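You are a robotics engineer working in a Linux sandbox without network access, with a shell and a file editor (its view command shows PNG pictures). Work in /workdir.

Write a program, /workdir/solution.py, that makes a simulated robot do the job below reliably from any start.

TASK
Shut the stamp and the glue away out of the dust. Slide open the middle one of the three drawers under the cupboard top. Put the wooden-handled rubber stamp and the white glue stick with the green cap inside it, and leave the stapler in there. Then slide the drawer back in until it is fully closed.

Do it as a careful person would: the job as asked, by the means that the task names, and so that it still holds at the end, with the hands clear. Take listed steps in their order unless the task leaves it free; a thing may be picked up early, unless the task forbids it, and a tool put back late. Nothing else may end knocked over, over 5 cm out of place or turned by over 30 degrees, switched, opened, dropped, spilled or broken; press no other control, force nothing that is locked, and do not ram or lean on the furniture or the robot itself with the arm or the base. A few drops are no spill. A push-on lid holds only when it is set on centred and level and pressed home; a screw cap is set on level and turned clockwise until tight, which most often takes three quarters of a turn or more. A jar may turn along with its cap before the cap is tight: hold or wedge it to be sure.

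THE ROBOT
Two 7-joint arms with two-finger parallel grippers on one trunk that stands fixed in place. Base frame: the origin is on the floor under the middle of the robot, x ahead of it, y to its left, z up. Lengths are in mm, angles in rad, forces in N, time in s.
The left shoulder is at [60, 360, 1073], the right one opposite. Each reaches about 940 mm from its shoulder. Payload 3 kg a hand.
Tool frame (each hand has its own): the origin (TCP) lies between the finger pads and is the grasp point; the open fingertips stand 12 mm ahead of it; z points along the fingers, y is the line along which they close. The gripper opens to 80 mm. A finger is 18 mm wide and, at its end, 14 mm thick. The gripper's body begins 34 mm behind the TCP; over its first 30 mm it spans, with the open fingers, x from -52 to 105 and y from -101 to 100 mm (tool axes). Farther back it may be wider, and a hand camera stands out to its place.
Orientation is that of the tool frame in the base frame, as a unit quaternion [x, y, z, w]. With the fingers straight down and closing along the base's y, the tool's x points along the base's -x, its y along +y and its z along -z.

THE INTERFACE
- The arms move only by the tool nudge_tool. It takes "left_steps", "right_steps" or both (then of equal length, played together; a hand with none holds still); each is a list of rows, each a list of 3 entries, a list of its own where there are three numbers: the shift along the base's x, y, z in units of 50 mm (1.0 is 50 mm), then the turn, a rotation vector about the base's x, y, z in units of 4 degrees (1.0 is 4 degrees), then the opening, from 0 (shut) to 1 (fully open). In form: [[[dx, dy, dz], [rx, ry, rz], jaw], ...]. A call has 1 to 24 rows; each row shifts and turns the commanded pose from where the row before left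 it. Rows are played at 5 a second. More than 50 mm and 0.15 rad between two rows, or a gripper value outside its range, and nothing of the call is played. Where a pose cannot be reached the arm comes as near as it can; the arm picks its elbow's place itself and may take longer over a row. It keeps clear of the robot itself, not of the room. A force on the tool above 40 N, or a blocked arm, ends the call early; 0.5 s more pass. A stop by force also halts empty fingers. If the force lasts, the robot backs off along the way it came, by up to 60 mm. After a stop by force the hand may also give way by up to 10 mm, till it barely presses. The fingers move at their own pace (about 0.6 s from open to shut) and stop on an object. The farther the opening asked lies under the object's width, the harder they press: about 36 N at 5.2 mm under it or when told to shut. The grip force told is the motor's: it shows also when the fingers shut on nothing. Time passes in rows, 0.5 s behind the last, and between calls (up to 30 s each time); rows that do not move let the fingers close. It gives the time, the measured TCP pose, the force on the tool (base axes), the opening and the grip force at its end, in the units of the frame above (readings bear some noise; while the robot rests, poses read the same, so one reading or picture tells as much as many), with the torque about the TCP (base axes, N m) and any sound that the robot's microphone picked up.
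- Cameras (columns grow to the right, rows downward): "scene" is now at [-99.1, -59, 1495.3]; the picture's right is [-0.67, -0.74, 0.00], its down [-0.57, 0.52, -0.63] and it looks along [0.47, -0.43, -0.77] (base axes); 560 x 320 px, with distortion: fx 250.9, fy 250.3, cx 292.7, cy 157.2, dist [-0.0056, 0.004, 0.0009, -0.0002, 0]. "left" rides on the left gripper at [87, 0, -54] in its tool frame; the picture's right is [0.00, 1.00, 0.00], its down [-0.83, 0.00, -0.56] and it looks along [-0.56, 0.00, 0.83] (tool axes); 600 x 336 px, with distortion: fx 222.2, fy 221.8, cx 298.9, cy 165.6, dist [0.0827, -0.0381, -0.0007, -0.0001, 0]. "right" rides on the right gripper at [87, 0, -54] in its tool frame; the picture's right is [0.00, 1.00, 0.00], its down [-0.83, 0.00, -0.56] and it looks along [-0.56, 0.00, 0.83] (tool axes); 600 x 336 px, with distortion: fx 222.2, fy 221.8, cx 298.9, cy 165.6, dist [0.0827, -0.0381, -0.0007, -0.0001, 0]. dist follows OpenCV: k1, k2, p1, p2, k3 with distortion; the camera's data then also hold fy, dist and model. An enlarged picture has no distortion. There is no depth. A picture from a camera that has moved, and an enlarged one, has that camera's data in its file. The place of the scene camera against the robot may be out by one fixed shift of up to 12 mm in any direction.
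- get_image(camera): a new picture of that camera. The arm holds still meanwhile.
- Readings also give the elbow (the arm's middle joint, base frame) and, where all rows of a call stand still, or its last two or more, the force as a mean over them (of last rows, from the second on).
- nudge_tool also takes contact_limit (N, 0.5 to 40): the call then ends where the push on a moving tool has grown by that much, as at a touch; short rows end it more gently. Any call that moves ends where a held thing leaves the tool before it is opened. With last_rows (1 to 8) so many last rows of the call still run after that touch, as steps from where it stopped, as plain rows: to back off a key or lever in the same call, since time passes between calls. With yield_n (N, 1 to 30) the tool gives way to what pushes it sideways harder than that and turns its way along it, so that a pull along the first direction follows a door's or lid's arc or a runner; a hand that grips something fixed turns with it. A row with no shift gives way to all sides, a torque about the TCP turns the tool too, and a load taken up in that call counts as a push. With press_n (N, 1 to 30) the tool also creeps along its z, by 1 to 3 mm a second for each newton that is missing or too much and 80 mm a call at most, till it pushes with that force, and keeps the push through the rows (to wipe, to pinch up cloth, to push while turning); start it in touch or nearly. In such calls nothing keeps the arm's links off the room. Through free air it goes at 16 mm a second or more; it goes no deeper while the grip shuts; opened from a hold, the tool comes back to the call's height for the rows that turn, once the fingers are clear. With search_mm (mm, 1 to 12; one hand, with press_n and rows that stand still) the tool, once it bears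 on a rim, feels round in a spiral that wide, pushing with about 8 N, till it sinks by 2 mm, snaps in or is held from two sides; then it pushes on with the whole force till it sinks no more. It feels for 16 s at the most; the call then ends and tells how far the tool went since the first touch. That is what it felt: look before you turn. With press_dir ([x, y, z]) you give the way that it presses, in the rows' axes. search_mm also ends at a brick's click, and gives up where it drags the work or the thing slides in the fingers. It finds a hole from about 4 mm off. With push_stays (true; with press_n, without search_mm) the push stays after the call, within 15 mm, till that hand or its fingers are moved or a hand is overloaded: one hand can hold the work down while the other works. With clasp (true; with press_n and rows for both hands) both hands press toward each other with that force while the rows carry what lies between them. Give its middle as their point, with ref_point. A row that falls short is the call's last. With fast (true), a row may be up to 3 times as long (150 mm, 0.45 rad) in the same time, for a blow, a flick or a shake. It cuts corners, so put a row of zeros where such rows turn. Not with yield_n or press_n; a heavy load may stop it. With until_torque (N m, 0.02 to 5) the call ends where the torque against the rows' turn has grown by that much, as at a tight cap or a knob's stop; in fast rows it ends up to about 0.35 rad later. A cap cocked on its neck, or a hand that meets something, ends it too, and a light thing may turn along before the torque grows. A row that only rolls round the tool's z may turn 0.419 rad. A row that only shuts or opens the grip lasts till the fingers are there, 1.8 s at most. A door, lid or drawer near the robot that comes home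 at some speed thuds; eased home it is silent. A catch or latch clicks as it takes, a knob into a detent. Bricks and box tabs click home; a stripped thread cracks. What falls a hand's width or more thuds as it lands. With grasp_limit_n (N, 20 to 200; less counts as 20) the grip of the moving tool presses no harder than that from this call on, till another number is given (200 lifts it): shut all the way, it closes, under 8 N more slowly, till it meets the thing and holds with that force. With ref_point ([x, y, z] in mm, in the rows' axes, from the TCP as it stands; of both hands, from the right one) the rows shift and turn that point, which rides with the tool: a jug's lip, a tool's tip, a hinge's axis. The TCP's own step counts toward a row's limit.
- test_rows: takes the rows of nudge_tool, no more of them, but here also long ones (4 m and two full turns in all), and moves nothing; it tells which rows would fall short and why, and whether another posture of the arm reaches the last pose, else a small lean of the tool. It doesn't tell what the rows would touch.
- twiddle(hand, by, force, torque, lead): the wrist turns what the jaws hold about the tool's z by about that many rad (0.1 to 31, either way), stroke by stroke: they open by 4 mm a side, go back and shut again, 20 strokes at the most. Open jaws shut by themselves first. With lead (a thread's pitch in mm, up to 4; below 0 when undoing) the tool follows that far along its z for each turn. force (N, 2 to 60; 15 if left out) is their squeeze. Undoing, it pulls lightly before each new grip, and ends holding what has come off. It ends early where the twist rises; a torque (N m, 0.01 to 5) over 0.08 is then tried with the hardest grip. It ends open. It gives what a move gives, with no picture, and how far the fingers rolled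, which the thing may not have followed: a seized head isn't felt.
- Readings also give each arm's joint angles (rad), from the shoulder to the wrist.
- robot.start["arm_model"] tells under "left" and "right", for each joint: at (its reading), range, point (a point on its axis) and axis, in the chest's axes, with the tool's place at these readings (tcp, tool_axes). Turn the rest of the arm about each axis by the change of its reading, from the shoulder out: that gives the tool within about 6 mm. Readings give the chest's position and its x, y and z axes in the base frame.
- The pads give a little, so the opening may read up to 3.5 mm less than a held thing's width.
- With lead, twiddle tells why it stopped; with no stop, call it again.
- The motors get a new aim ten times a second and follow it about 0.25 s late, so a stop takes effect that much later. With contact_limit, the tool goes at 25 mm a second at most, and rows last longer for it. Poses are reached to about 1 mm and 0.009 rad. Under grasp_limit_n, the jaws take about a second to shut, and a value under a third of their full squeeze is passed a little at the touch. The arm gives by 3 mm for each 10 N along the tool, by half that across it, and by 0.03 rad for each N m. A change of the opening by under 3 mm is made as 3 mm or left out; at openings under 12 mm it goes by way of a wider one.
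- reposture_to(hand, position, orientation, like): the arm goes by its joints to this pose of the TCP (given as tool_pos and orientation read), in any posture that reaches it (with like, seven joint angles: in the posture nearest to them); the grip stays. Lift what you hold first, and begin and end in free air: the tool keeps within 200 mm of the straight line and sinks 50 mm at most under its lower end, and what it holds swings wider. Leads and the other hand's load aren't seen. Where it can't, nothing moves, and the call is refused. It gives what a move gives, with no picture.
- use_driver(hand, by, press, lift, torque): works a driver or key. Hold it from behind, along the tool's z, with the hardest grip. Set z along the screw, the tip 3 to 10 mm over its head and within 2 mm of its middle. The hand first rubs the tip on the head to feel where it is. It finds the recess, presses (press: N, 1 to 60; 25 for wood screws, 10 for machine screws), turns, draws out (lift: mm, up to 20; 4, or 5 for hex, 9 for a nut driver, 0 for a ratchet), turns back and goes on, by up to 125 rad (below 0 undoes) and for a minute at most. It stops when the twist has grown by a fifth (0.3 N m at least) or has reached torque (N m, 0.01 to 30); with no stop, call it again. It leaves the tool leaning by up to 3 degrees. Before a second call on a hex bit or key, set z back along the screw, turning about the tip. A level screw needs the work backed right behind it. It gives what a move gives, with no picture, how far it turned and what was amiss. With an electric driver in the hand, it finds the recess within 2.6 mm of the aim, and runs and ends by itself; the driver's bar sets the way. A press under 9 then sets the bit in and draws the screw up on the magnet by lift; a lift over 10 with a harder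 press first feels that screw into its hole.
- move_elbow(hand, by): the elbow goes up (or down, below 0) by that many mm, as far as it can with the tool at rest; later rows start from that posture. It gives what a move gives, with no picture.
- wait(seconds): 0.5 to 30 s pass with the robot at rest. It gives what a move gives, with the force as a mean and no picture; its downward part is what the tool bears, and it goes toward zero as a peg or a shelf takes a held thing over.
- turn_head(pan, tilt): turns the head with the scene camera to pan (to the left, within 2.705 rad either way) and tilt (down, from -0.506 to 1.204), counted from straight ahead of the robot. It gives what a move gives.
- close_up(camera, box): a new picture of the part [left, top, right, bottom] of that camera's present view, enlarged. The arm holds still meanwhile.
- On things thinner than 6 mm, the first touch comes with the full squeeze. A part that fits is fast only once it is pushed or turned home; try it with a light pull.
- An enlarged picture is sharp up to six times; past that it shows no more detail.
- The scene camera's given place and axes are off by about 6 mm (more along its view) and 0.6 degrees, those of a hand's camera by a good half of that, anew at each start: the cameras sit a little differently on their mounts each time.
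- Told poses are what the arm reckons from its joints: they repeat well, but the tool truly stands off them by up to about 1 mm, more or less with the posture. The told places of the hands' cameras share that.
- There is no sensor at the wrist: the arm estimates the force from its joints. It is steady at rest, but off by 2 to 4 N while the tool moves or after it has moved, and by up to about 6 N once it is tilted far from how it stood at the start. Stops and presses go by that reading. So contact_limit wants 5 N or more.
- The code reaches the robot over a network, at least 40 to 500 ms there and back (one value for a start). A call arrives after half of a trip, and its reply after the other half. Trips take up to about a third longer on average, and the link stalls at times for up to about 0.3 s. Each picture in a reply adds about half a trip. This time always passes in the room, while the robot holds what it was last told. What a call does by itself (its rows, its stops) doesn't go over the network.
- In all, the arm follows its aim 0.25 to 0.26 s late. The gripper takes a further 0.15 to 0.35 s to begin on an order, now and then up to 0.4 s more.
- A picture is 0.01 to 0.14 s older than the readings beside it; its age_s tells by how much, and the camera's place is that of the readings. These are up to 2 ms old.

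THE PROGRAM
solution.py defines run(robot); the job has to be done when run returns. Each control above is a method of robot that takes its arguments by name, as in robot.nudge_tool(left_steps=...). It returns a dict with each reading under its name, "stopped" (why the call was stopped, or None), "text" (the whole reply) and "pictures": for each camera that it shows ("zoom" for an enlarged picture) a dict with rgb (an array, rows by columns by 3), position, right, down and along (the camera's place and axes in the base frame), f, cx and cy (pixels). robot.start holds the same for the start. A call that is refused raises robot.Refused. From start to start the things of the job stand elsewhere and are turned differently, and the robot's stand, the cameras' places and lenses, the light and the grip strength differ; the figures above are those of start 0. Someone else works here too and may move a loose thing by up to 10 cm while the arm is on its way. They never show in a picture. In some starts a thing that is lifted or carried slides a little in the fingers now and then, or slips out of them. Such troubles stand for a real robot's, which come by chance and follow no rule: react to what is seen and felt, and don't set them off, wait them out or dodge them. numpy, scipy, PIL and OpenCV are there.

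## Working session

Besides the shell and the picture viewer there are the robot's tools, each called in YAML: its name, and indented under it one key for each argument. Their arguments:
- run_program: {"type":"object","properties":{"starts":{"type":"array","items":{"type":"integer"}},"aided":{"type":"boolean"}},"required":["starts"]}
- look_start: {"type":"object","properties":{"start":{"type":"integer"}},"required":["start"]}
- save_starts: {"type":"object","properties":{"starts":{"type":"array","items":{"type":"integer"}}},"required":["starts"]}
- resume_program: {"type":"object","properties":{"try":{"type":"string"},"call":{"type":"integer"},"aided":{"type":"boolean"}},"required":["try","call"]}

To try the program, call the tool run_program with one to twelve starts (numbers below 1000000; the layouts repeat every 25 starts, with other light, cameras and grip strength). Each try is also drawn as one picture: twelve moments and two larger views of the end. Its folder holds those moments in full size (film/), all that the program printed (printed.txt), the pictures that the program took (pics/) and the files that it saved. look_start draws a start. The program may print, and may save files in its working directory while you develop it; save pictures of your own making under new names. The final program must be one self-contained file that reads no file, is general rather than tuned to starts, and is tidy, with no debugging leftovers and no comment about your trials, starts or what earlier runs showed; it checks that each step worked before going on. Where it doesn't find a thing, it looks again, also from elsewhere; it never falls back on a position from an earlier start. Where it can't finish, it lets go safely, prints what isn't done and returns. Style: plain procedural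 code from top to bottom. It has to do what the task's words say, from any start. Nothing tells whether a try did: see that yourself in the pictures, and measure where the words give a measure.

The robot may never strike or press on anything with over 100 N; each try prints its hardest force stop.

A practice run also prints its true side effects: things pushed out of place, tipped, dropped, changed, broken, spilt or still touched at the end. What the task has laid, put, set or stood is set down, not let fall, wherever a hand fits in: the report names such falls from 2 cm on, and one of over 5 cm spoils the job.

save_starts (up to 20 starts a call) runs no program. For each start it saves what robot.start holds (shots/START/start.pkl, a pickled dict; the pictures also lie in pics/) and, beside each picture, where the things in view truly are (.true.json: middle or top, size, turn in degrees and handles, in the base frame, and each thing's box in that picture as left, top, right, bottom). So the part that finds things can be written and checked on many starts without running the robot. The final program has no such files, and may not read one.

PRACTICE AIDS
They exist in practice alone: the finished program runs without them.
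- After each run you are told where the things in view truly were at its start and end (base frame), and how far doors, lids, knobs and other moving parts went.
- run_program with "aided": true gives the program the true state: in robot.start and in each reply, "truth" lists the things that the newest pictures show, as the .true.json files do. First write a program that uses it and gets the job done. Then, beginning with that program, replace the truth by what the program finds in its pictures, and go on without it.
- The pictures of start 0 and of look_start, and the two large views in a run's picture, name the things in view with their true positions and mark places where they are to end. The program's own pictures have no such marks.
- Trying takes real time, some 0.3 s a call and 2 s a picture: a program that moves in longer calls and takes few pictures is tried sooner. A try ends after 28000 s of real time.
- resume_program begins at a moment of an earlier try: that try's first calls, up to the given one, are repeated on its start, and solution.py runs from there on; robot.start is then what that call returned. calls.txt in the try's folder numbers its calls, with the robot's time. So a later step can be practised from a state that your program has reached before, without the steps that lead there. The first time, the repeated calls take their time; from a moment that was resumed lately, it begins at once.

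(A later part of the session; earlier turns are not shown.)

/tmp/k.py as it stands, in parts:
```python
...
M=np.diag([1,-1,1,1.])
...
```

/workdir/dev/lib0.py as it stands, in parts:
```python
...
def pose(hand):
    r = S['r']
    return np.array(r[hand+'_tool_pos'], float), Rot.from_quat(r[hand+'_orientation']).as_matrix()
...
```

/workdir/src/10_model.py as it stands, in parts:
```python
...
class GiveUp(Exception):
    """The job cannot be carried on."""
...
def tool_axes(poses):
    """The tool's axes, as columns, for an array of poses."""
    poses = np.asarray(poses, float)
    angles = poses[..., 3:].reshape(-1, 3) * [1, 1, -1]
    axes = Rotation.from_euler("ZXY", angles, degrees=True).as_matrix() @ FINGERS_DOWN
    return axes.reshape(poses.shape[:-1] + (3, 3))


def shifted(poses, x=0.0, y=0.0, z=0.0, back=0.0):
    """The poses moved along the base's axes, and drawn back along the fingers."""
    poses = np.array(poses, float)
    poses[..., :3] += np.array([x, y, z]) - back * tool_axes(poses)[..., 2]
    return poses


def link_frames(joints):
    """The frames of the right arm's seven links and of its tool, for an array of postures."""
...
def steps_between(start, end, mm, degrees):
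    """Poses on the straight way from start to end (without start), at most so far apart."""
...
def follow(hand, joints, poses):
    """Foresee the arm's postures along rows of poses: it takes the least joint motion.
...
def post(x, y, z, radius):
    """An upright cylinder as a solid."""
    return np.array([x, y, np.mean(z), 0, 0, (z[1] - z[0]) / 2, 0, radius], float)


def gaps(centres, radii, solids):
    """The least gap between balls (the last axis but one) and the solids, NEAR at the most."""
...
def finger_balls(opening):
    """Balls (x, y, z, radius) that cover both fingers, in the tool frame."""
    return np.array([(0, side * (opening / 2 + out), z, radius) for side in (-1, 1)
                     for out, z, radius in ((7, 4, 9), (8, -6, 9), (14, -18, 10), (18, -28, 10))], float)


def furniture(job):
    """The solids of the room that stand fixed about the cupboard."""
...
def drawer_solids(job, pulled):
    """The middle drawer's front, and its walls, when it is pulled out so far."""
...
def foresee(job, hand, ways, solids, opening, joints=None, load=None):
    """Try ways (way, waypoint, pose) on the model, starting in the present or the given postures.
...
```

```bash
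cd /workdir; cat > src/20_motion.py <<'E'

# ---------------------------------------------------------------- moving the arms

def take_reading(job, reply):
    """Keep the readings of a reply."""
    job["state"] = reply
    return reply


def measured_pose(job, hand, near):
    """The hand's pose as read, with its angles in the turn nearest to those of the pose near."""
    axes = Rotation.from_quat(job["state"][hand + "_orientation"]).as_matrix() @ FINGERS_DOWN
    angles = Rotation.from_matrix(axes).as_euler("ZXY", degrees=True) * [1, 1, -1]
    return np.r_[job["state"][hand + "_tool_pos"], near[3:] + (angles - near[3:] + 180) % 360 - 180]


def drive(job, hand, way, opening, mm=36, degrees=6, **limits):
    """Move through the waypoints, so many mm and degrees a row. True if the hand got to the last."""
    poses = [job["pose"][hand]]
    for target in way:
        poses += steps_between(poses[-1], np.asarray(target, float), mm, degrees)
    poses = np.array(poses)
    axes = tool_axes(poses)
    turns = Rotation.from_matrix(axes[1:] @ axes[:-1].swapaxes(1, 2)).as_rotvec(degrees=True)
    rows = [[(shift / 50).tolist(), (turn / 4).tolist(), opening / 80]
            for shift, turn in zip(np.diff(poses[:, :3], axis=0), turns)]
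    for first in range(0, len(rows), 24):
        reply = take_reading(job, job["robot"].nudge_tool(**{hand + "_steps": rows[first:first + 24]}, **limits))
        aim = poses[min(first + 24, len(rows))]
        actual = measured_pose(job, hand, poses[min(first + 12, len(rows))])
        astray = np.linalg.norm(actual[:3] - aim[:3]) > 6 or np.abs(actual[3:] - aim[3:]).max() > 6
        job["pose"][hand] = actual if reply["stopped"] or astray else aim
        LOG(job, hand, aim, reply)
        if reply["stopped"] or astray:
            return False
    return True


def go(job, hand, way, opening, **pace):
    """A move through free air, which has to succeed."""
    if not drive(job, hand, way, opening, **pace):
        raise GiveUp(f"the {hand} hand did not get where it was sent ({job['state']['stopped']})")


def set_fingers(job, hand, opening, **limits):
    """Open or shut the fingers with the hand at rest, and return the opening that they read."""
    rows = [[[0, 0, 0], [0, 0, 0], opening / 80]] * 4
    reply = take_reading(job, job["robot"].nudge_tool(**{hand + "_steps": rows}, **limits))
    if reply["stopped"]:
        job["pose"][hand] = measured_pose(job, hand, job["pose"][hand])
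    LOG(job, hand, job["pose"][hand], reply)
    return reply[hand + "_opening"]


def from_here(job, hand, *waypoints):
    """Ways that begin at the hand's present pose; each waypoint is one pose, or one for each way."""
    return np.stack(np.broadcast_arrays(*map(np.atleast_2d, (job["pose"][hand],) + waypoints)), 1)


def travel(job, hand, goal, opening=80):
    """Go to a pose in free air: straight, or by a higher way where the straight one is tight."""
    here = job["pose"][hand]
    halfway, home = (here + goal) / 2, np.r_[HOME[hand][:3], (here[3:] + goal[3:]) / 2]
    raised = [np.r_[pose[:2], max(pose[2], 1010), pose[3:]] for pose in (here, goal)]
    ways = from_here(job, hand, [halfway, raised[0], shifted(here, back=60), shifted(here, z=40)],
                     [halfway, raised[1], home, home], goal)
    gap, _ = foresee(job, hand, ways, all_solids(job), opening)
    allowed = np.minimum(gap[:, :1], 0)
    score = np.minimum((gap - allowed).min(1), 20) + gap.mean(1) / 20 - np.arange(len(ways))
    best = score.argmax()
    if (gap - allowed)[best].min() < 0 or gap[best].min() <= -NEAR:
        raise GiveUp(f"the {hand} hand has no clear way")
    go(job, hand, ways[best, 1:], opening)

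E
cat > src/40_plan.py <<'E'

# ---------------------------------------------------------------- what stands about

SHAPE = {"glue": np.array([(0, 0, z, 13) for z in range(12, 86, 12)], float),
         "stamp": np.array([(x, y, 9, 10) for x in (-23, 0, 23) for y in (-8, 8)]
                           + [(0, 0, 38, 11), (0, 0, 62, 16)], float)}


def thing_balls(name, place):
    """Balls (x, y, z, radius) that cover a thing at place = (x, y, z of its foot, yaw)."""
    turned = Rotation.from_euler("z", place[3], degrees=True).apply(SHAPE[name][:, :3])
    return np.c_[turned + place[:3], SHAPE[name][:, 3]]


def all_solids(job, without=None):
    """Everything that the arms have to keep clear of."""
    solids = furniture(job) + drawer_solids(job, job["pulled"]) + job["clutter"]
    if job["stapler"] is not None:
        solids.append(job["stapler"] - np.eye(8)[0] * job["pulled"])
    for name, place in job["place"].items():
        if name != without:
            solids += [post(x, y, (z - r, z + r), r) for x, y, z, r in thing_balls(name, place)]
    return solids


# ---------------------------------------------------------------- the drawer

def handle_grip(job):
    """The right hand's pose on the handle: from the front left and a little above."""
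    return np.r_[job["handle"] - [job["pulled"], 0], HANDLE_Z, 90, -65, -30]


def way_to_handle(job):
    """Waypoints from the right hand's home to the handle; they turn the wrist the way it can go."""
    grip = handle_grip(job)
    before = shifted(grip, back=40)
    above = shifted(before, x=-5, y=20, z=130)
    turned = np.r_[max(grip[0] - 40, 450), grip[1] + 50, 960, 90, 0, -30]
    return [turned, above, before, grip]


def handle_reach(job):
    """How far the right hand can draw the drawer out before its wrist comes near the platform."""
    way = way_to_handle(job)
    _, joints = foresee(job, "right", from_here(job, "right", *way), furniture(job), 30)
    gap, _ = foresee(job, "right", [[way[-1], shifted(way[-1], x=-280)]], furniture(job), 30, joints)
    return min(job["pulled"] + 20 * (np.minimum.accumulate(gap[0]) > 8).sum(), OPEN_BY)


def slide(job, hand, pulled):
    """Slide the held drawer gently till it is out so far. True if nothing stopped it."""
    start = job["pose"][hand]
    stroke = job["pulled"] - pulled
    count = int(abs(stroke) / 7) + 4
    eased = (1 - np.cos(np.linspace(0, np.pi, count + 1)[1:])) / 2
    done = drive(job, hand, [shifted(start, x=stroke * part) for part in eased], 0)
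    job["pulled"] -= job["pose"][hand][0] - start[0]
    return done


def slide_by_handle(job, pulled):
    """Take the handle with the right hand, slide the drawer till it is out so far, and let go."""
    travel(job, "right", HOME["right"])
    way = way_to_handle(job)
    gap, _ = foresee(job, "right", from_here(job, "right", *way), furniture(job), 30)
    if gap.min() < 0:
        raise GiveUp("the right hand cannot reach the handle")
    go(job, "right", way[:-1], 30)
    drive(job, "right", way[-1:], 30, mm=6, contact_limit=12)
    if 6 < set_fingers(job, "right", 0) < 14:
        slide(job, "right", pulled)
        if pulled == 0:
            drive(job, "right", [shifted(job["pose"]["right"], x=8)], 0, mm=1, contact_limit=12)
    set_fingers(job, "right", 30)
    way = way_to_handle(job)
    go(job, "right", [shifted(job["pose"]["right"], back=40)], 30, mm=12)
    go(job, "right", [way[1], way[0], HOME["right"]], 30)


def slide_by_front(job, pulled):
    """Pinch the drawer's front from above with the left hand, slide it so far out, and let go."""
    travel(job, "right", PARK["right"])
    travel(job, "left", HOME["left"])
    x = job["handle"][0] - job["pulled"] + np.mean(PANEL_X)
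    grips = np.array([(x, job["handle"][1] + y, PANEL_Z + z, yaw, 0, -tilt * np.sign(yaw))
                      for z in (-5, 0) for y in (0, 50) for tilt in (0, 12) for yaw in (-90, 90)])
    ends = shifted(grips, x=job["pulled"] - pulled)
    ways = from_here(job, "left", shifted(grips, z=170), grips, ends, shifted(ends, z=170), HOME["left"])
    gap, _ = foresee(job, "left", ways, furniture(job) + job["clutter"] + standing_solids(job), 50)
    best = (np.minimum(gap.min(1), 10) - 0.3 * np.arange(len(grips))).argmax()
    if gap[best].min() < 2:
        raise GiveUp("the left hand cannot reach the drawer's front")
    go(job, "left", [ways[best, 1], shifted(grips[best], z=35)], 50)
    drive(job, "left", [grips[best]], 50, mm=6, contact_limit=10)
    if 13 < set_fingers(job, "left", 0) < 23:
        slide(job, "left", pulled)
    set_fingers(job, "left", 50)
    go(job, "left", [shifted(job["pose"]["left"], z=170), HOME["left"]], 50)
    travel(job, "left", PARK["left"])


def standing_solids(job):
    return [post(x, y, (z - r, z + r), r) for name, place in job["place"].items() for x, y, z, r in thing_balls(name, place)]


# ---------------------------------------------------------------- planning a pick and a place

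LOOK_BACK = 95
GRASP_OPENING = 76


def grasp_choices(job, name):
    """The grasps of a thing that the right hand can get to, with their gaps and postures."""
    x, y, z, _ = job["place"][name]
    grasps = np.array([(x, y, z + GRIP_Z[name], yaw, 0, tilt)
                       for tilt in (0, 10, -10, 20, -20, 30, -30, 40, -40, 50, -50) for yaw in range(-90, 241, 15)], float)
    ways = from_here(job, "right", shifted(grasps, back=LOOK_BACK, z=40), shifted(grasps, back=LOOK_BACK), grasps)
    gap, joints = foresee(job, "right", ways, all_solids(job, name), GRASP_OPENING)
    gap = gap.min(1)
    return grasps[gap > MIN_GAP], gap[gap > MIN_GAP], joints[gap > MIN_GAP]


def drawer_spots(job, name):
    """Where in the open drawer a thing might be stood, as (x, y, z, the hand's yaw)."""
    left, middle = job["handle"][0] - job["pulled"], job["handle"][1]
    return np.array([(left + x, middle + y, FLOOR_Z, yaw) for x in (110, 145, 177, 210, 245)
                     for y in (-60, -52, 52, 60) for yaw in (-90, 0, 75, 90, 105, 180)], float)


def carried_balls(name, place, grasps):
    """The balls of a thing in the tool frame of each grasp."""
    balls = thing_balls(name, place)
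    centres = (balls[None, :, :3] - grasps[:, None, :3]) @ tool_axes(grasps)
    return np.concatenate([centres, np.broadcast_to(balls[None, :, 3:], centres.shape[:2] + (1,))], 2)


def plan_carry(job, name, grasps, grasp_gaps, joints, spots, spot_costs):
    """The best way to carry a thing from one of the grasps to one of the spots, or None."""
    place, solids = job["place"][name], all_solids(job, name)
    which, where = (index.ravel() for index in np.indices((len(grasps), len(spots))))
    goals = np.c_[spots[where, :2], spots[where, 2] + grasps[which, 2] - place[2], spots[where, 3], grasps[which, 4:]]
    load = carried_balls(name, place, grasps)[which]
    opening = WIDTH[name] + 18
    hand = np.vstack([BALLS[BALL_LINK == 7, 1:], finger_balls(opening)])
    riding = np.concatenate([np.tile(hand, (len(goals), 1, 1)), load], 1)
    lifted = shifted(goals, z=0)
    centres = lifted[:, None, :3] + riding[..., :3] @ tool_axes(goals).swapaxes(1, 2)
    fit = gaps(centres, riding[..., 3], solids)
    cost = (spot_costs[where] + 0.35 * np.abs(grasps[which, 5]) + 0.02 * np.abs(goals[:, 3] - grasps[which, 3])
            - 0.5 * np.minimum(grasp_gaps[which], 25))
    order = np.argsort(cost - np.minimum(fit, 15))
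    order = order[fit[order] > MIN_GAP]
    for first in range(0, min(len(order), 1200), 150):
        pick = order[first:first + 150]
        start, goal = grasps[which[pick]], goals[pick]
        up = shifted(start, z=TOP_Z + 100 - place[2])
        over = np.c_[goal[:, :2], up[:, 2], goal[:, 3:]]
        ways = np.stack([start, up, over, goal], 1)
        gap, _ = foresee(job, "right", ways, solids, opening, joints[which[pick]], load[pick])
        gap = gap.min(1)
        if gap.max() > MIN_GAP:
            best = np.where(gap > MIN_GAP, cost[pick] - np.minimum(gap, 15), np.inf).argmin()
            print("plan", name, ways[best, 0], ways[best, -1], gap[best], grasp_gaps[which[pick[best]]], first)
            return ways[best]
    return None
E
cat > dev/fake.py <<'E'
import time,json,glob,pickle
for f in ('10_model','20_motion','40_plan'): exec(open(f'/workdir/src/{f}.py').read())
np.set_printoptions(precision=1,suppress=True,linewidth=220)
def LOG(*a): pass
class Fake:
    def __init__(s,d):
        s.q={h:np.array(d[h+'_joint angles']) for h in ('left','right')};s.open={'left':80,'right':80};s.t=0
    def read(s):
        r={'stopped':None,'time':s.t}
        for h in s.q:
            T=link_frames(s.q[h])[7];M=np.diag(MIRROR[h][:3])
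            r[h+'_joint angles']=s.q[h].tolist();r[h+'_tool_pos']=(M@T[:3,3]).tolist();r[h+'_orientation']=Rotation.from_matrix(M@T[:3,:3]@M).as_quat().tolist();r[h+'_opening']=s.open[h]
        return r
    def nudge_tool(s,left_steps=None,right_steps=None,**k):
        h='left' if left_steps else 'right';rows=left_steps or right_steps
        r=s.read();p=np.array(r[h+'_tool_pos']);R=Rotation.from_quat(r[h+'_orientation'])
        for d,w,j in rows:
            assert np.linalg.norm(d)<=1 and np.linalg.norm(w)*4<8.59
            p=p+np.array(d)*50;R=Rotation.from_rotvec(np.array(w)*4,degrees=True)*R
            a=Rotation.from_matrix(R.as_matrix()@FINGERS_DOWN).as_euler('ZXY',degrees=True)*[1,1,-1]
            s.q[h]=follow(h,s.q[h][None],[np.r_[p,a][None]])[0][0,0]
            s.open[h]=j*80 if j else (10 if h=='right' else 18);s.t+=.2
        return s.read()
def truth_of(s):
    T={}
    for f in glob.glob(f'/workdir/shots/{s}/pics/*.true.json'):
        for t in json.load(open(f))['things']:
            if 'centre' in t: T[t['name']]=t
    return T
def mkjob(s):
    d=pickle.load(open(f'/workdir/shots/{s}/start.pkl','rb'));T=truth_of(s);rb=Fake(d)
    h=np.array(T['middle cupboard drawer']['handles'][0][:2])
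    job={'robot':rb,'state':rb.read(),'pose':{},'handle':h,'pulled':0,'stapler':box((h[0]+110,h[0]+260),(h[1]-19,h[1]+19),(649,708)),
      'clutter':[box((h[0]+82,h[0]+140),(h[1]-100,h[1]+50),(800,872))],
      'place':{n:np.r_[T[m]['centre'][:2],800,T[m]['yaw']] for n,m in (('stamp','rubber stamp'),('glue','glue stick'))}}
    for hd in ('left','right'): job['pose'][hd]=measured_pose(job,hd,np.zeros(6))
    return job
E
cat > dev/t2.py <<'E'
exec(open('/workdir/dev/fake.py').read())
for s in range(20):
    job=mkjob(s);t=time.time()
    try:
        go(job,'left',[PARK['left']],80);go(job,'right',[HOME['right']],80)
        far=handle_reach(job);slide_by_handle(job,far)
        if far<270: slide_by_front(job,OPEN_BY)
        travel(job,'right',HOME['right'])
        print(s,job['handle'],far,job['pulled'],np.round(job['state']['right_joint angles'],2),round(time.time()-t,1),job['robot'].t)
        for n in ('stamp','glue'):
            g,gg,q=grasp_choices(job,n);sp=drawer_spots(job,n)
            w=plan_carry(job,n,g,gg,q,sp,np.zeros(len(sp))) if len(g) else None
            if w is None: print('   NO',n,len(g),job['place'][n],np.abs(g[:,5]).min() if len(g) else '')
            else: job['place'][n]=np.r_[w[-1,:2],FLOOR_Z,job['place'][n][3]+w[-1,3]-w[0,3]]
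        if far<270: slide_by_front(job,far)
        slide_by_handle(job,0)
        print('   t',round(time.time()-t,1))
    except GiveUp as e: print(s,'GIVEUP',e)
E
python3 dev/t2.py
```

```text
0 [ 529. -295.] 140 278.0 [-0.1 -0.5  0.5  2.5  0.2  1.1  0.1] 0.4 49.000000000000156
plan stamp [ 881. -250.  863.   30.    0.   10.] [ 428. -355.  712.   90.    0.   10.] 15.885886192321777 24.568588256835938 0
plan glue [ 771. -355.  877.   90.    0.    0.] [ 428. -243.  726.   90.    0.    0.] 18.171010971069336 29.520715713500977 0
0 GIVEUP the right hand cannot reach the handle
1 [ 529. -295.] 140 278.0 [-0.2 -0.5  0.5  2.5  0.3  1.1  0.1] 0.4 48.80000000000015
plan stamp [ 727. -386.  863.  135.    0.  -10.] [ 428. -355.  712.  105.    0.  -10.] 14.476452827453613 23.033401489257812 0
plan glue [ 848. -301.  877.   60.    0.   10.] [ 428. -243.  726.   75.    0.   10.] 19.0 29.7479248046875 0
1 GIVEUP the right hand cannot reach the handle
2 [ 579. -245.] 180 278.0 [ 0.2 -0.4  0.1  2.5  0.1  1.   0.3] 0.4 47.20000000000013
plan stamp [ 930. -108.  863.   45.    0.   50.] [ 478. -185.  712.   90.    0.   50.] 6.479675769805908 11.94842529296875 0
plan glue [ 881. -237.  877.  135.    0.  -20.] [ 478. -297.  726.  105.    0.  -20.] 19.0 60.0 0
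   t 2.5
3 [ 629. -295.] 240 278.0 [ 0.1 -0.4  0.2  2.5  0.1  1.   0.3] 0.4 48.40000000000015
   NO stamp 8 [ 911. -343.  800. -132.] 20.0
plan glue [ 836. -320.  877.  135.    0.    0.] [ 528. -347.  726.  105.    0.    0.] 19.0 26.194385528564453 0
3 GIVEUP the right hand cannot reach the handle
4 [ 529. -195.] 140 278.0 [ 0.2 -0.4  0.2  2.5  0.1  1.   0.3] 0.4 46.800000000000125
plan stamp [703. -46. 863. 150.   0.   0.] [ 428. -255.  712.   90.    0.    0.] 16.202484130859375 24.725181579589844 0
plan glue [775. -23. 877. 105.   0.  10.] [ 428. -135.  726.  105.    0.   10.] 19.0 60.0 0
   t 3.3
5 [ 529. -195.] 140 278.0 [ 0.1 -0.4  0.3  2.5  0.1  1.   0.2] 0.4 48.00000000000014
plan stamp [ 749. -270.  863.  -60.    0.   10.] [ 428. -255.  712.   90.    0.   10.] 15.885886192321777 24.498863220214844 0
plan glue [ 854. -295.  877.  -60.    0.   10.] [ 428. -143.  726.   75.    0.   10.] 19.0 22.217029571533203 0
   t 2.6
6 [ 529. -145.] 140 278.0 [ 0.1 -0.4  0.2  2.5  0.1  1.   0.3] 0.3 47.20000000000013
plan stamp [ 731. -192.  863.  -30.    0.    0.] [ 428. -205.  712.   90.    0.    0.] 14.966583251953125 24.40285873413086 0
plan glue [630.  36. 877.  90.   0.   0.] [428. -93. 726.  90.   0.   0.] 18.171010971069336 58.00617218017578 0
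   t 2.9
7 [ 579. -145.] 180 278.0 [ 0.2 -0.4  0.1  2.5  0.1  1.   0.3] 0.3 47.00000000000013
plan stamp [ 823. -128.  863.   60.    0.   10.] [478. -85. 712.  75.   0.  10.] 11.987457275390625 29.91404151916504 0
plan glue [ 894. -108.  877.  165.    0.  -30.] [ 478. -197.  726.  105.    0.  -30.] 17.433147430419922 51.9161376953125 0
   t 2.3
8 [ 529. -145.] 140 278.0 [ 0.2 -0.4  0.2  2.5  0.1  1.   0.3] 0.3 47.20000000000013
plan stamp [737. -93. 863.  30.   0.   0.] [ 428. -205.  712.   90.    0.    0.] 15.288894653320312 34.0 0
plan glue [ 838. -144.  877.   75.    0.   10.] [428. -85. 726.  75.   0.  10.] 19.0 27.20074462890625 0
   t 3.6
9 [ 529. -195.] 140 278.0 [ 0.2 -0.4  0.2  2.5  0.1  1.   0.3] 0.4 47.400000000000134
plan stamp [585. -27. 863. 135.   0.   0.] [ 428. -255.  712.   90.    0.    0.] 16.202484130859375 50.0 0
plan glue [825. -84. 877.  75.   0.  10.] [ 428. -143.  726.   75.    0.   10.] 19.0 51.09523010253906 0
   t 4.8
10 [ 579. -245.] 180 278.0 [ 0.1 -0.4  0.3  2.5  0.1  1.   0.2] 0.4 48.40000000000015
plan stamp [ 861. -271.  863.   75.    0.   10.] [ 478. -305.  712.   90.    0.   10.] 15.885886192321777 38.95784378051758 0
plan glue [ 925. -215.  877.  210.    0.  -30.] [ 478. -185.  726.  -90.    0.  -30.] 19.0 28.92458724975586 0
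   t 3.3
11 [ 529. -195.] 140 278.0 [ 0.1 -0.4  0.3  2.5  0.1  1.   0.2] 0.4 47.400000000000134
plan stamp [ 806. -167.  863.   15.    0.    0.] [ 428. -255.  712.   90.    0.    0.] 14.029312133789062 33.18196105957031 0
plan glue [ 777. -282.  877.  -45.    0.   10.] [ 428. -143.  726.   75.    0.   10.] 19.0 26.73175811767578 0
   t 3.9
12 [ 529. -295.] 140 278.0 [ 0.2 -0.4  0.1  2.5  0.1  1.   0.3] 0.5 48.200000000000145
plan stamp [ 936. -251.  863.   15.    0.   40.] [ 428. -355.  712.  -90.    0.   40.] 4.894387245178223 4.86962890625 0
plan glue [ 719. -262.  877.   30.    0.    0.] [ 428. -243.  726.   75.    0.    0.] 18.554161071777344 26.213367462158203 0
12 GIVEUP the right hand cannot reach the handle
13 [ 529. -245.] 140 278.0 [-0.1 -0.5  0.4  2.5  0.2  1.   0.2] 0.4 48.60000000000015
plan stamp [ 753. -172.  863.   30.    0.    0.] [ 428. -305.  712.   90.    0.    0.] 12.904823303222656 24.449420928955078 0
plan glue [ 678. -143.  877.   75.    0.    0.] [ 428. -193.  726.   75.    0.    0.] 18.55416488647461 48.0 0
   t 4.0
14 [ 529. -295.] 140 278.0 [-0.2 -0.5  0.5  2.5  0.3  1.1  0.1] 0.4 49.000000000000156
plan stamp [ 812. -311.  863.   90.    0.    0.] [ 428. -355.  712.   90.    0.    0.] 16.202484130859375 28.892745971679688 0
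plan glue [ 864. -417.  877.  -45.    0.   10.] [ 428. -235.  726.   75.    0.   10.] 14.044648170471191 27.321762084960938 0
14 GIVEUP the right hand cannot reach the handle
15 [ 679. -245.] 278 278.0 [ 0.4 -0.4 -0.   2.5 -0.   1.   0.4] 0.2 29.399999999999928
plan stamp [ 902. -256.  863.  165.    0.  -20.] [ 578. -305.  712.   75.    0.  -20.] 16.284149169921875 22.799657821655273 0
plan glue [ 768. -153.  877.  105.    0.    0.] [ 578. -185.  726.  105.    0.    0.] 17.084392547607422 38.456634521484375 0
   t 1.8
16 [ 629. -195.] 240 278.0 [ 0.3 -0.4  0.   2.5  0.   1.   0.3] 0.3 47.00000000000013
plan stamp [834. -73. 863. 210.   0. -10.] [ 528. -255.  712.   90.    0.  -10.] 10.7691650390625 47.29121780395508 0
plan glue [705. -88. 877. 105.   0.   0.] [ 528. -143.  726.  105.    0.    0.] 18.554162979125977 48.0 0
   t 2.7
17 [ 579. -245.] 180 278.0 [ 0.2 -0.4  0.2  2.5  0.1  1.   0.3] 0.3 48.00000000000014
plan stamp [918. -75. 863.  30.   0.  40.] [ 478. -193.  712.   75.    0.   40.] 7.981107234954834 31.4227294921875 0
plan glue [ 772. -370.  877.  -90.    0.   10.] [ 478. -297.  726.   75.    0.   10.] 14.401695251464844 15.690349578857422 0
   t 2.3
18 [ 579. -195.] 180 278.0 [ 0.2 -0.4  0.1  2.5  0.1  1.   0.3] 0.4 48.00000000000014
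plan stamp [ 865. -109.  863.  165.    0.  -20.] [ 478. -255.  712.   90.    0.  -20.] 15.032085418701172 39.39699172973633 0
plan glue [ 771. -228.  877.  165.    0.    0.] [ 478. -143.  726.  105.    0.    0.] 18.554162979125977 31.365537643432617 0
   t 3.1
19 [ 529. -145.] 140 278.0 [ 0.1 -0.4  0.3  2.5  0.1  1.   0.2] 0.4 47.80000000000014
plan stamp [ 797. -161.  863.    0.    0.    0.] [ 428. -205.  712.   90.    0.    0.] 16.202484130859375 26.009098052978516 0
plan glue [ 745. -101.  877.  120.    0.    0.] [428. -85. 726. 105.   0.   0.] 17.084392547607422 28.042369842529297 0
   t 3.2
```

```bash
cd /workdir; ls; ls dev src runs; wc -l src/* dev/*.py
```

```text
dev
pics
runs
shots
solution.py
src
start0
dev:
a.png
b.png
cam.py
e1.py
e2.py
e3.py
e4.py
fake.py
kin.py
lib0.py
m0.png
m1.png
mont.py
mp.py
ov.py
pull.py
t1.py
t2.py

runs:
002_start1
003_start0
004_start15
005_start15
006_start9
007_start9

src:
10_model.py
20_motion.py
40_plan.py
  245 src/10_model.py
   74 src/20_motion.py
  165 src/40_plan.py
   18 dev/cam.py
   23 dev/e1.py
   18 dev/e2.py
   39 dev/e3.py
   40 dev/e4.py
   37 dev/fake.py
   68 dev/kin.py
   38 dev/lib0.py
   12 dev/mont.py
   10 dev/mp.py
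   18 dev/ov.py
   25 dev/pull.py
   21 dev/t1.py
   18 dev/t2.py
  869 total
```

```bash
cd /workdir; cat src/10_model.py; cat src/20_motion.py
```

```text
"""Open the middle drawer, put the rubber stamp and the glue stick into it, and shut it.

Lengths are in mm. A tool pose is (x, y, z, yaw, roll, tilt) with the angles in degrees: all zero
is fingers down, closing along y; tilt leans the hand about the line along which the fingers close.
"""
import cv2
import numpy as np
from scipy import ndimage, optimize
from scipy.spatial.transform import Rotation

# The cupboard. x and y count from the middle of the shut middle drawer's handle, z from the floor.
HANDLE_Z = 705
HANDLE_HALF = 48
DRAWER_PITCH = 231
TOP_Z = 800
TOP_X = (26, 458)
TOP_HALF = 364
PANEL_X = (32, 50)
PANEL_Z = 771
WALL_Z = 747
INSIDE_X = 60
INSIDE_HALF = 102
FLOOR_Z = 649
OPEN_BY = 278

# The two things: height, width between the fingers, and the height at which they are gripped.
HEIGHT = {"stamp": 78, "glue": 97}
WIDTH = {"stamp": 30, "glue": 24}
GRIP_Z = {"stamp": 63, "glue": 77}

# The right arm (the left one is its mirror image): link lengths, joint ranges, resting postures.
LINKS = [(0, 333, 0), (0, 0, -1), (0, 316, 1), (82.5, 0, 1), (-82.5, 384, -1), (0, 0, 1), (88, 0, 1)]
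JOINT_SIGN = np.array([1, 1, 1, -1, 1, -1, 1])
JOINT_ZERO = np.array([0, 0, 0, 0, 0, np.pi, np.pi / 4])
JOINT_LOW = np.array([-2.862, -1.728, -2.862, 0.55, -2.862, -0.576, -3.648])
JOINT_HIGH = np.array([2.862, 1.728, 2.862, 3.037, 2.862, 3.124, 2.077])
ARM_BASE = np.array([60, -360, 740])
MIRROR = {"right": np.array([1, 1, 1, 1, 1, 1]), "left": np.array([1, -1, 1, -1, -1, 1])}
HOME = {"right": np.array([440.0, -220, 1060, 0, 0, 0]), "left": np.array([420.0, 140, 1060, 0, 0, 0])}
PARK = {"right": np.array([380.0, -400, 1260, 0, 0, 0]), "left": np.array([340.0, 400, 1150, 0, 0, 0])}
FINGERS_DOWN = np.diag([-1.0, 1.0, -1.0])

# Balls that cover an arm: link (7 is the tool frame), centre in that link's frame, radius.
BALLS = np.array(
    [(0, 0, 0, -170, 65), (0, 0, -20, -90, 65), (0, 0, -55, 0, 70), (1, 0, 0, 55, 70),
     (1, 0, -90, 10, 70), (1, 0, -170, 0, 68), (2, 10, 5, -80, 68), (2, 82, 45, 0, 70),
     (3, 0, 0, 45, 70), (3, -75, 80, 5, 68), (4, 0, 0, -230, 66), (4, 0, 25, -180, 62),
     (4, 0, 65, -125, 48), (4, 0, 83, -65, 48), (4, 0, 80, 0, 58), (4, 0, 30, 0, 58),
     (5, 0, 0, 0, 58), (5, 45, 15, 5, 58), (5, 88, 35, 0, 55), (5, 88, -10, 0, 54),
     (6, 0, 0, 70, 50), (6, 50, 50, 80, 32)]
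    + [(7, 0, y, -49, 16) for y in range(-88, 89, 11)]
    + [(7, 0, y, -72, 23) for y in range(-80, 81, 20)]
    + [(7, 0, y, -92, 28) for y in range(-75, 76, 30)]
    + [(7, -41, 0, -55, 17), (7, -41, 0, -76, 17), (7, 92, 0, -66, 23), (7, 58, 0, -78, 14)], float)
BALL_LINK = BALLS[:, 0].astype(int)
NEAR = 60.0
MIN_GAP = 4.0


class GiveUp(Exception):
    """The job cannot be carried on."""


# ---------------------------------------------------------------- arm model and clearance

def tool_axes(poses):
    """The tool's axes, as columns, for an array of poses."""
    poses = np.asarray(poses, float)
    angles = poses[..., 3:].reshape(-1, 3) * [1, 1, -1]
    axes = Rotation.from_euler("ZXY", angles, degrees=True).as_matrix() @ FINGERS_DOWN
    return axes.reshape(poses.shape[:-1] + (3, 3))


def shifted(poses, x=0.0, y=0.0, z=0.0, back=0.0):
    """The poses moved along the base's axes, and drawn back along the fingers."""
    poses = np.array(poses, float)
    poses[..., :3] += np.array([x, y, z]) - back * tool_axes(poses)[..., 2]
    return poses


def link_frames(joints):
    """The frames of the right arm's seven links and of its tool, for an array of postures."""
    angles = joints * JOINT_SIGN + JOINT_ZERO
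    frame = np.eye(4)
    frame[:3, 3] = ARM_BASE
    frames = []
    for i, (offset, length, twist) in enumerate(LINKS):
        bend = np.array([[1, 0, 0, offset], [0, twist == 0, -twist, -length * twist],
                         [0, twist, twist == 0, length * (twist == 0)], [0, 0, 0, 1]], float)
        spin = np.zeros(angles.shape[:-1] + (4, 4))
        spin[..., 0, 0] = spin[..., 1, 1] = np.cos(angles[..., i])
        spin[..., 1, 0] = np.sin(angles[..., i])
        spin[..., 0, 1] = -spin[..., 1, 0]
        spin[..., 2, 2] = spin[..., 3, 3] = 1
        frame = frame @ bend @ spin
        frames.append(frame)
    s = np.sqrt(0.5)
    frames.append(frame @ np.array([[-s, -s, 0, 0], [s, -s, 0, 0], [0, 0, 1, 207], [0, 0, 0, 1]]))
    return np.stack(frames, -3)


def steps_between(start, end, mm, degrees):
    """Poses on the straight way from start to end (without start), at most so far apart."""
    change = end - start
    count = max(np.linalg.norm(change[..., :3], axis=-1).max() / mm,
                np.linalg.norm(change[..., 3:], axis=-1).max() / degrees, 1)
    count = int(np.ceil(count - 1e-6))
    return [start + change * (i + 1) / count for i in range(count)]


def follow(hand, joints, poses):
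    """Foresee the arm's postures along rows of poses: it takes the least joint motion.

    Returns the postures, and for each whether it is reached smoothly and off the joints' ends.
    """
    postures, reached = [], []
    for pose in poses:
        pose = pose * MIRROR[hand]
        axes, before = tool_axes(pose), joints
        for _ in range(3):
            frames = link_frames(joints)
            tool = frames[:, 7]
            turn = 0.5 * np.cross(tool[:, :3, :3], axes, axis=1).sum(2)
            error = np.hstack([(pose[:, :3] - tool[:, :3, 3]) / 1000, turn])
            hinges = frames[:, :7, :3, 2] * JOINT_SIGN[:, None]
            levers = (tool[:, None, :3, 3] - frames[:, :7, :3, 3]) / 1000
            jacobian = np.concatenate([np.cross(hinges, levers), hinges], 2)
            square = jacobian.transpose(0, 2, 1) @ jacobian + 1e-5 * np.eye(6)
            joints = joints + np.clip((jacobian @ np.linalg.solve(square, error[..., None]))[..., 0], -0.5, 0.5)
        room = np.minimum(joints - JOINT_LOW, JOINT_HIGH - joints).min(1)
        room_before = np.minimum(before - JOINT_LOW, JOINT_HIGH - before).min(1)
        postures.append(joints)
        reached.append((np.abs(error).max(1) < 0.001) & (np.abs(joints - before).max(1) < 0.45)
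                       & ((room > 0.15) | (room > room_before - 0.01)))
    return np.stack(postures, 1), np.stack(reached, 1)


def arm_balls(hand, postures):
    """Where the arm's balls are, in the base frame."""
    frames = link_frames(postures)[..., BALL_LINK, :3, :]
    centres = np.einsum("...ij,...j->...i", frames[..., :3], BALLS[:, 1:4]) + frames[..., 3]
    return centres * MIRROR[hand][:3]


def box(x, y, z):
    """A solid from three ranges: centre, half sizes, yaw and the radius added round its outline."""
    spans = np.array([x, y, z], float)
    return np.r_[spans.mean(1), np.abs(spans[:, 1] - spans[:, 0]) / 2, 0, 0]


def post(x, y, z, radius):
    """An upright cylinder as a solid."""
    return np.array([x, y, np.mean(z), 0, 0, (z[1] - z[0]) / 2, 0, radius], float)


def gaps(centres, radii, solids):
    """The least gap between balls (the last axis but one) and the solids, NEAR at the most."""
    points = centres.reshape(-1, 3).astype(np.float32)
    radii = np.broadcast_to(radii, centres.shape[:-1]).ravel()
    least = np.full(len(points), NEAR, np.float32)
    for solid in solids:
        reach = np.hypot(solid[3], solid[4]) + solid[7] if solid[6] else solid[3] + solid[7]
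        close = np.flatnonzero((np.abs(points[:, 2] - solid[2]) < solid[5] + radii + NEAR)
                               & (np.abs(points[:, 0] - solid[0]) < reach + radii + NEAR))
        x, y, z = (points[close] - solid[:3]).T
        c, s = np.cos(np.radians(solid[6])), np.sin(np.radians(solid[6]))
        across = np.hypot(np.maximum(np.abs(c * x + s * y) - solid[3], 0),
                          np.maximum(np.abs(c * y - s * x) - solid[4], 0)) - solid[7]
        gap = np.hypot(np.maximum(across, 0), np.maximum(np.abs(z) - solid[5], 0)) - radii[close]
        least[close] = np.minimum(least[close], gap)
    return least.reshape(centres.shape[:-1]).min(-1)


def finger_balls(opening):
    """Balls (x, y, z, radius) that cover both fingers, in the tool frame."""
    return np.array([(0, side * (opening / 2 + out), z, radius) for side in (-1, 1)
                     for out, z, radius in ((7, 4, 9), (8, -6, 9), (14, -18, 10), (18, -28, 10))], float)


def furniture(job):
    """The solids of the room that stand fixed about the cupboard."""
    solids = np.array([
        box(TOP_X, (-TOP_HALF, TOP_HALF), (778, TOP_Z)),
        box((PANEL_X[0], TOP_X[1]), (-350, 350), (0, 778)),
        box((-5, 32), (-290, -172), (699, 711)),
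        box((-5, 32), (172, 290), (699, 711)),
        box((478, 900), (-2000, 2000), (0, 3000)),
        box((-2000, 900), (-900, -428), (0, 3000)),
        box((-1200, 80), (-500, -385), (985, 1025)),
        box((-270, 480), (410, 2000), (0, 800)),
        box((435, 480), (-45, 35), (840, 1030)),
        post(345, -255, (TOP_Z, 830), 88),
        box((330, 405), (-275, -235), (830, 1100)),
        box((170, 400), (-275, -235), (1070, 1240)),
        post(130, -255, (1100, 1190), 82),
        post(155, -255, (1190, 1258), 50)])
    solids[:, :2] += job["handle"]
    return list(solids)


def drawer_solids(job, pulled):
    """The middle drawer's front, and its walls, when it is pulled out so far."""
    solids = np.array([
        box(PANEL_X, (-116, 116), (635, PANEL_Z)),
        box((PANEL_X[1], INSIDE_X), (-113, 113), (635, WALL_Z)),
        box((INSIDE_X, 410), (INSIDE_HALF, 113), (635, WALL_Z)),
        box((INSIDE_X, 410), (-113, -INSIDE_HALF), (635, WALL_Z))])
    solids[:, :2] += job["handle"] - [pulled, 0]
    return list(solids)


def robot_solids(job, hand):
    """What of the robot itself an arm has to keep clear of: platform, mast, feet, the other arm."""
    other = "left" if hand == "right" else "right"
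    solids = [box((-190, 163), (-497, 497), (0, 740)), post(-150, 0, (740, 1650), 70),
              box((-75, 135), (-440, -245), (740, 870)), box((-75, 135), (245, 440), (740, 870))]
    centres = arm_balls(other, np.array(job["state"][other + "_joint angles"]))
    keep = (BALL_LINK < 7) | (BALLS[:, 4] > 22)
    return solids + [post(x, y, (z - r, z + r), r + 15) for (x, y, z), r in zip(centres[keep], BALLS[keep, 4])]


def foresee(job, hand, ways, solids, opening, joints=None, load=None):
    """Try ways (way, waypoint, pose) on the model, starting in the present or the given postures.

    load holds for each way the balls of a carried thing in the tool frame. Returns the least gap
    at each step of each way (below zero from where the way fails), and the postures at the ends.
    """
    ways = np.asarray(ways, float)
    if joints is None:
        joints = np.tile(job["state"][hand + "_joint angles"], (len(ways), 1))
    poses = [pose for i in range(ways.shape[1] - 1) for pose in steps_between(ways[:, i], ways[:, i + 1], 20, 7)]
    postures, reached = follow(hand, joints, poses)
    poses = np.stack(poses, 1)
    centres = arm_balls(hand, postures)
    moving, lower, outer = BALL_LINK > 1, BALL_LINK <= 1, BALLS[:, 4] * (BALL_LINK > 4) > 22
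    gap = gaps(centres[:, :, moving], BALLS[moving, 4], solids + robot_solids(job, hand))
    spans = np.linalg.norm(centres[:, :, lower, None] - centres[:, :, None, outer], axis=-1)
    gap = np.minimum(gap, (spans - BALLS[lower, 4, None] - BALLS[outer, 4]).min((2, 3)))
    riding = np.tile(finger_balls(opening), (len(ways), 1, 1))
    if load is not None:
        riding = np.concatenate([riding, load], 1)
    centres = poses[:, :, None, :3] + riding[:, None, :, :3] @ tool_axes(poses).swapaxes(-1, -2)
    gap = np.minimum(gap, gaps(centres, riding[:, None, :, 3], solids))
    return np.where(np.logical_and.accumulate(reached, 1), gap, -NEAR), postures[:, -1]


# ---------------------------------------------------------------- moving the arms

def take_reading(job, reply):
    """Keep the readings of a reply."""
    job["state"] = reply
    return reply


def measured_pose(job, hand, near):
    """The hand's pose as read, with its angles in the turn nearest to those of the pose near."""
    axes = Rotation.from_quat(job["state"][hand + "_orientation"]).as_matrix() @ FINGERS_DOWN
    angles = Rotation.from_matrix(axes).as_euler("ZXY", degrees=True) * [1, 1, -1]
    return np.r_[job["state"][hand + "_tool_pos"], near[3:] + (angles - near[3:] + 180) % 360 - 180]


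def drive(job, hand, way, opening, mm=36, degrees=6, **limits):
    """Move through the waypoints, so many mm and degrees a row. True if the hand got to the last."""
    poses = [job["pose"][hand]]
    for target in way:
        poses += steps_between(poses[-1], np.asarray(target, float), mm, degrees)
    poses = np.array(poses)
    axes = tool_axes(poses)
    turns = Rotation.from_matrix(axes[1:] @ axes[:-1].swapaxes(1, 2)).as_rotvec(degrees=True)
    rows = [[(shift / 50).tolist(), (turn / 4).tolist(), opening / 80]
            for shift, turn in zip(np.diff(poses[:, :3], axis=0), turns)]
    for first in range(0, len(rows), 24):
        reply = take_reading(job, job["robot"].nudge_tool(**{hand + "_steps": rows[first:first + 24]}, **limits))
        aim = poses[min(first + 24, len(rows))]
        actual = measured_pose(job, hand, poses[min(first + 12, len(rows))])
        astray = np.linalg.norm(actual[:3] - aim[:3]) > 6 or np.abs(actual[3:] - aim[3:]).max() > 6
        job["pose"][hand] = actual if reply["stopped"] or astray else aim
        LOG(job, hand, aim, reply)
        if reply["stopped"] or astray:
            return False
    return True


def go(job, hand, way, opening, **pace):
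    """A move through free air, which has to succeed."""
    if not drive(job, hand, way, opening, **pace):
        raise GiveUp(f"the {hand} hand did not get where it was sent ({job['state']['stopped']})")


def set_fingers(job, hand, opening, **limits):
    """Open or shut the fingers with the hand at rest, and return the opening that they read."""
    rows = [[[0, 0, 0], [0, 0, 0], opening / 80]] * 4
    reply = take_reading(job, job["robot"].nudge_tool(**{hand + "_steps": rows}, **limits))
    if reply["stopped"]:
        job["pose"][hand] = measured_pose(job, hand, job["pose"][hand])
    LOG(job, hand, job["pose"][hand], reply)
    return reply[hand + "_opening"]


def from_here(job, hand, *waypoints):
    """Ways that begin at the hand's present pose; each waypoint is one pose, or one for each way."""
    return np.stack(np.broadcast_arrays(*map(np.atleast_2d, (job["pose"][hand],) + waypoints)), 1)


def travel(job, hand, goal, opening=80):
    """Go to a pose in free air: straight, or by a higher way where the straight one is tight."""
    here = job["pose"][hand]
    halfway, home = (here + goal) / 2, np.r_[HOME[hand][:3], (here[3:] + goal[3:]) / 2]
    raised = [np.r_[pose[:2], max(pose[2], 1010), pose[3:]] for pose in (here, goal)]
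    ways = from_here(job, hand, [halfway, raised[0], shifted(here, back=60), shifted(here, z=40)],
                     [halfway, raised[1], home, home], goal)
    gap, _ = foresee(job, hand, ways, all_solids(job), opening)
    allowed = np.minimum(gap[:, :1], 0)
    score = np.minimum((gap - allowed).min(1), 20) + gap.mean(1) / 20 - np.arange(len(ways))
    best = score.argmax()
    if (gap - allowed)[best].min() < 0 or gap[best].min() <= -NEAR:
        raise GiveUp(f"the {hand} hand has no clear way")
    go(job, hand, ways[best, 1:], opening)
```

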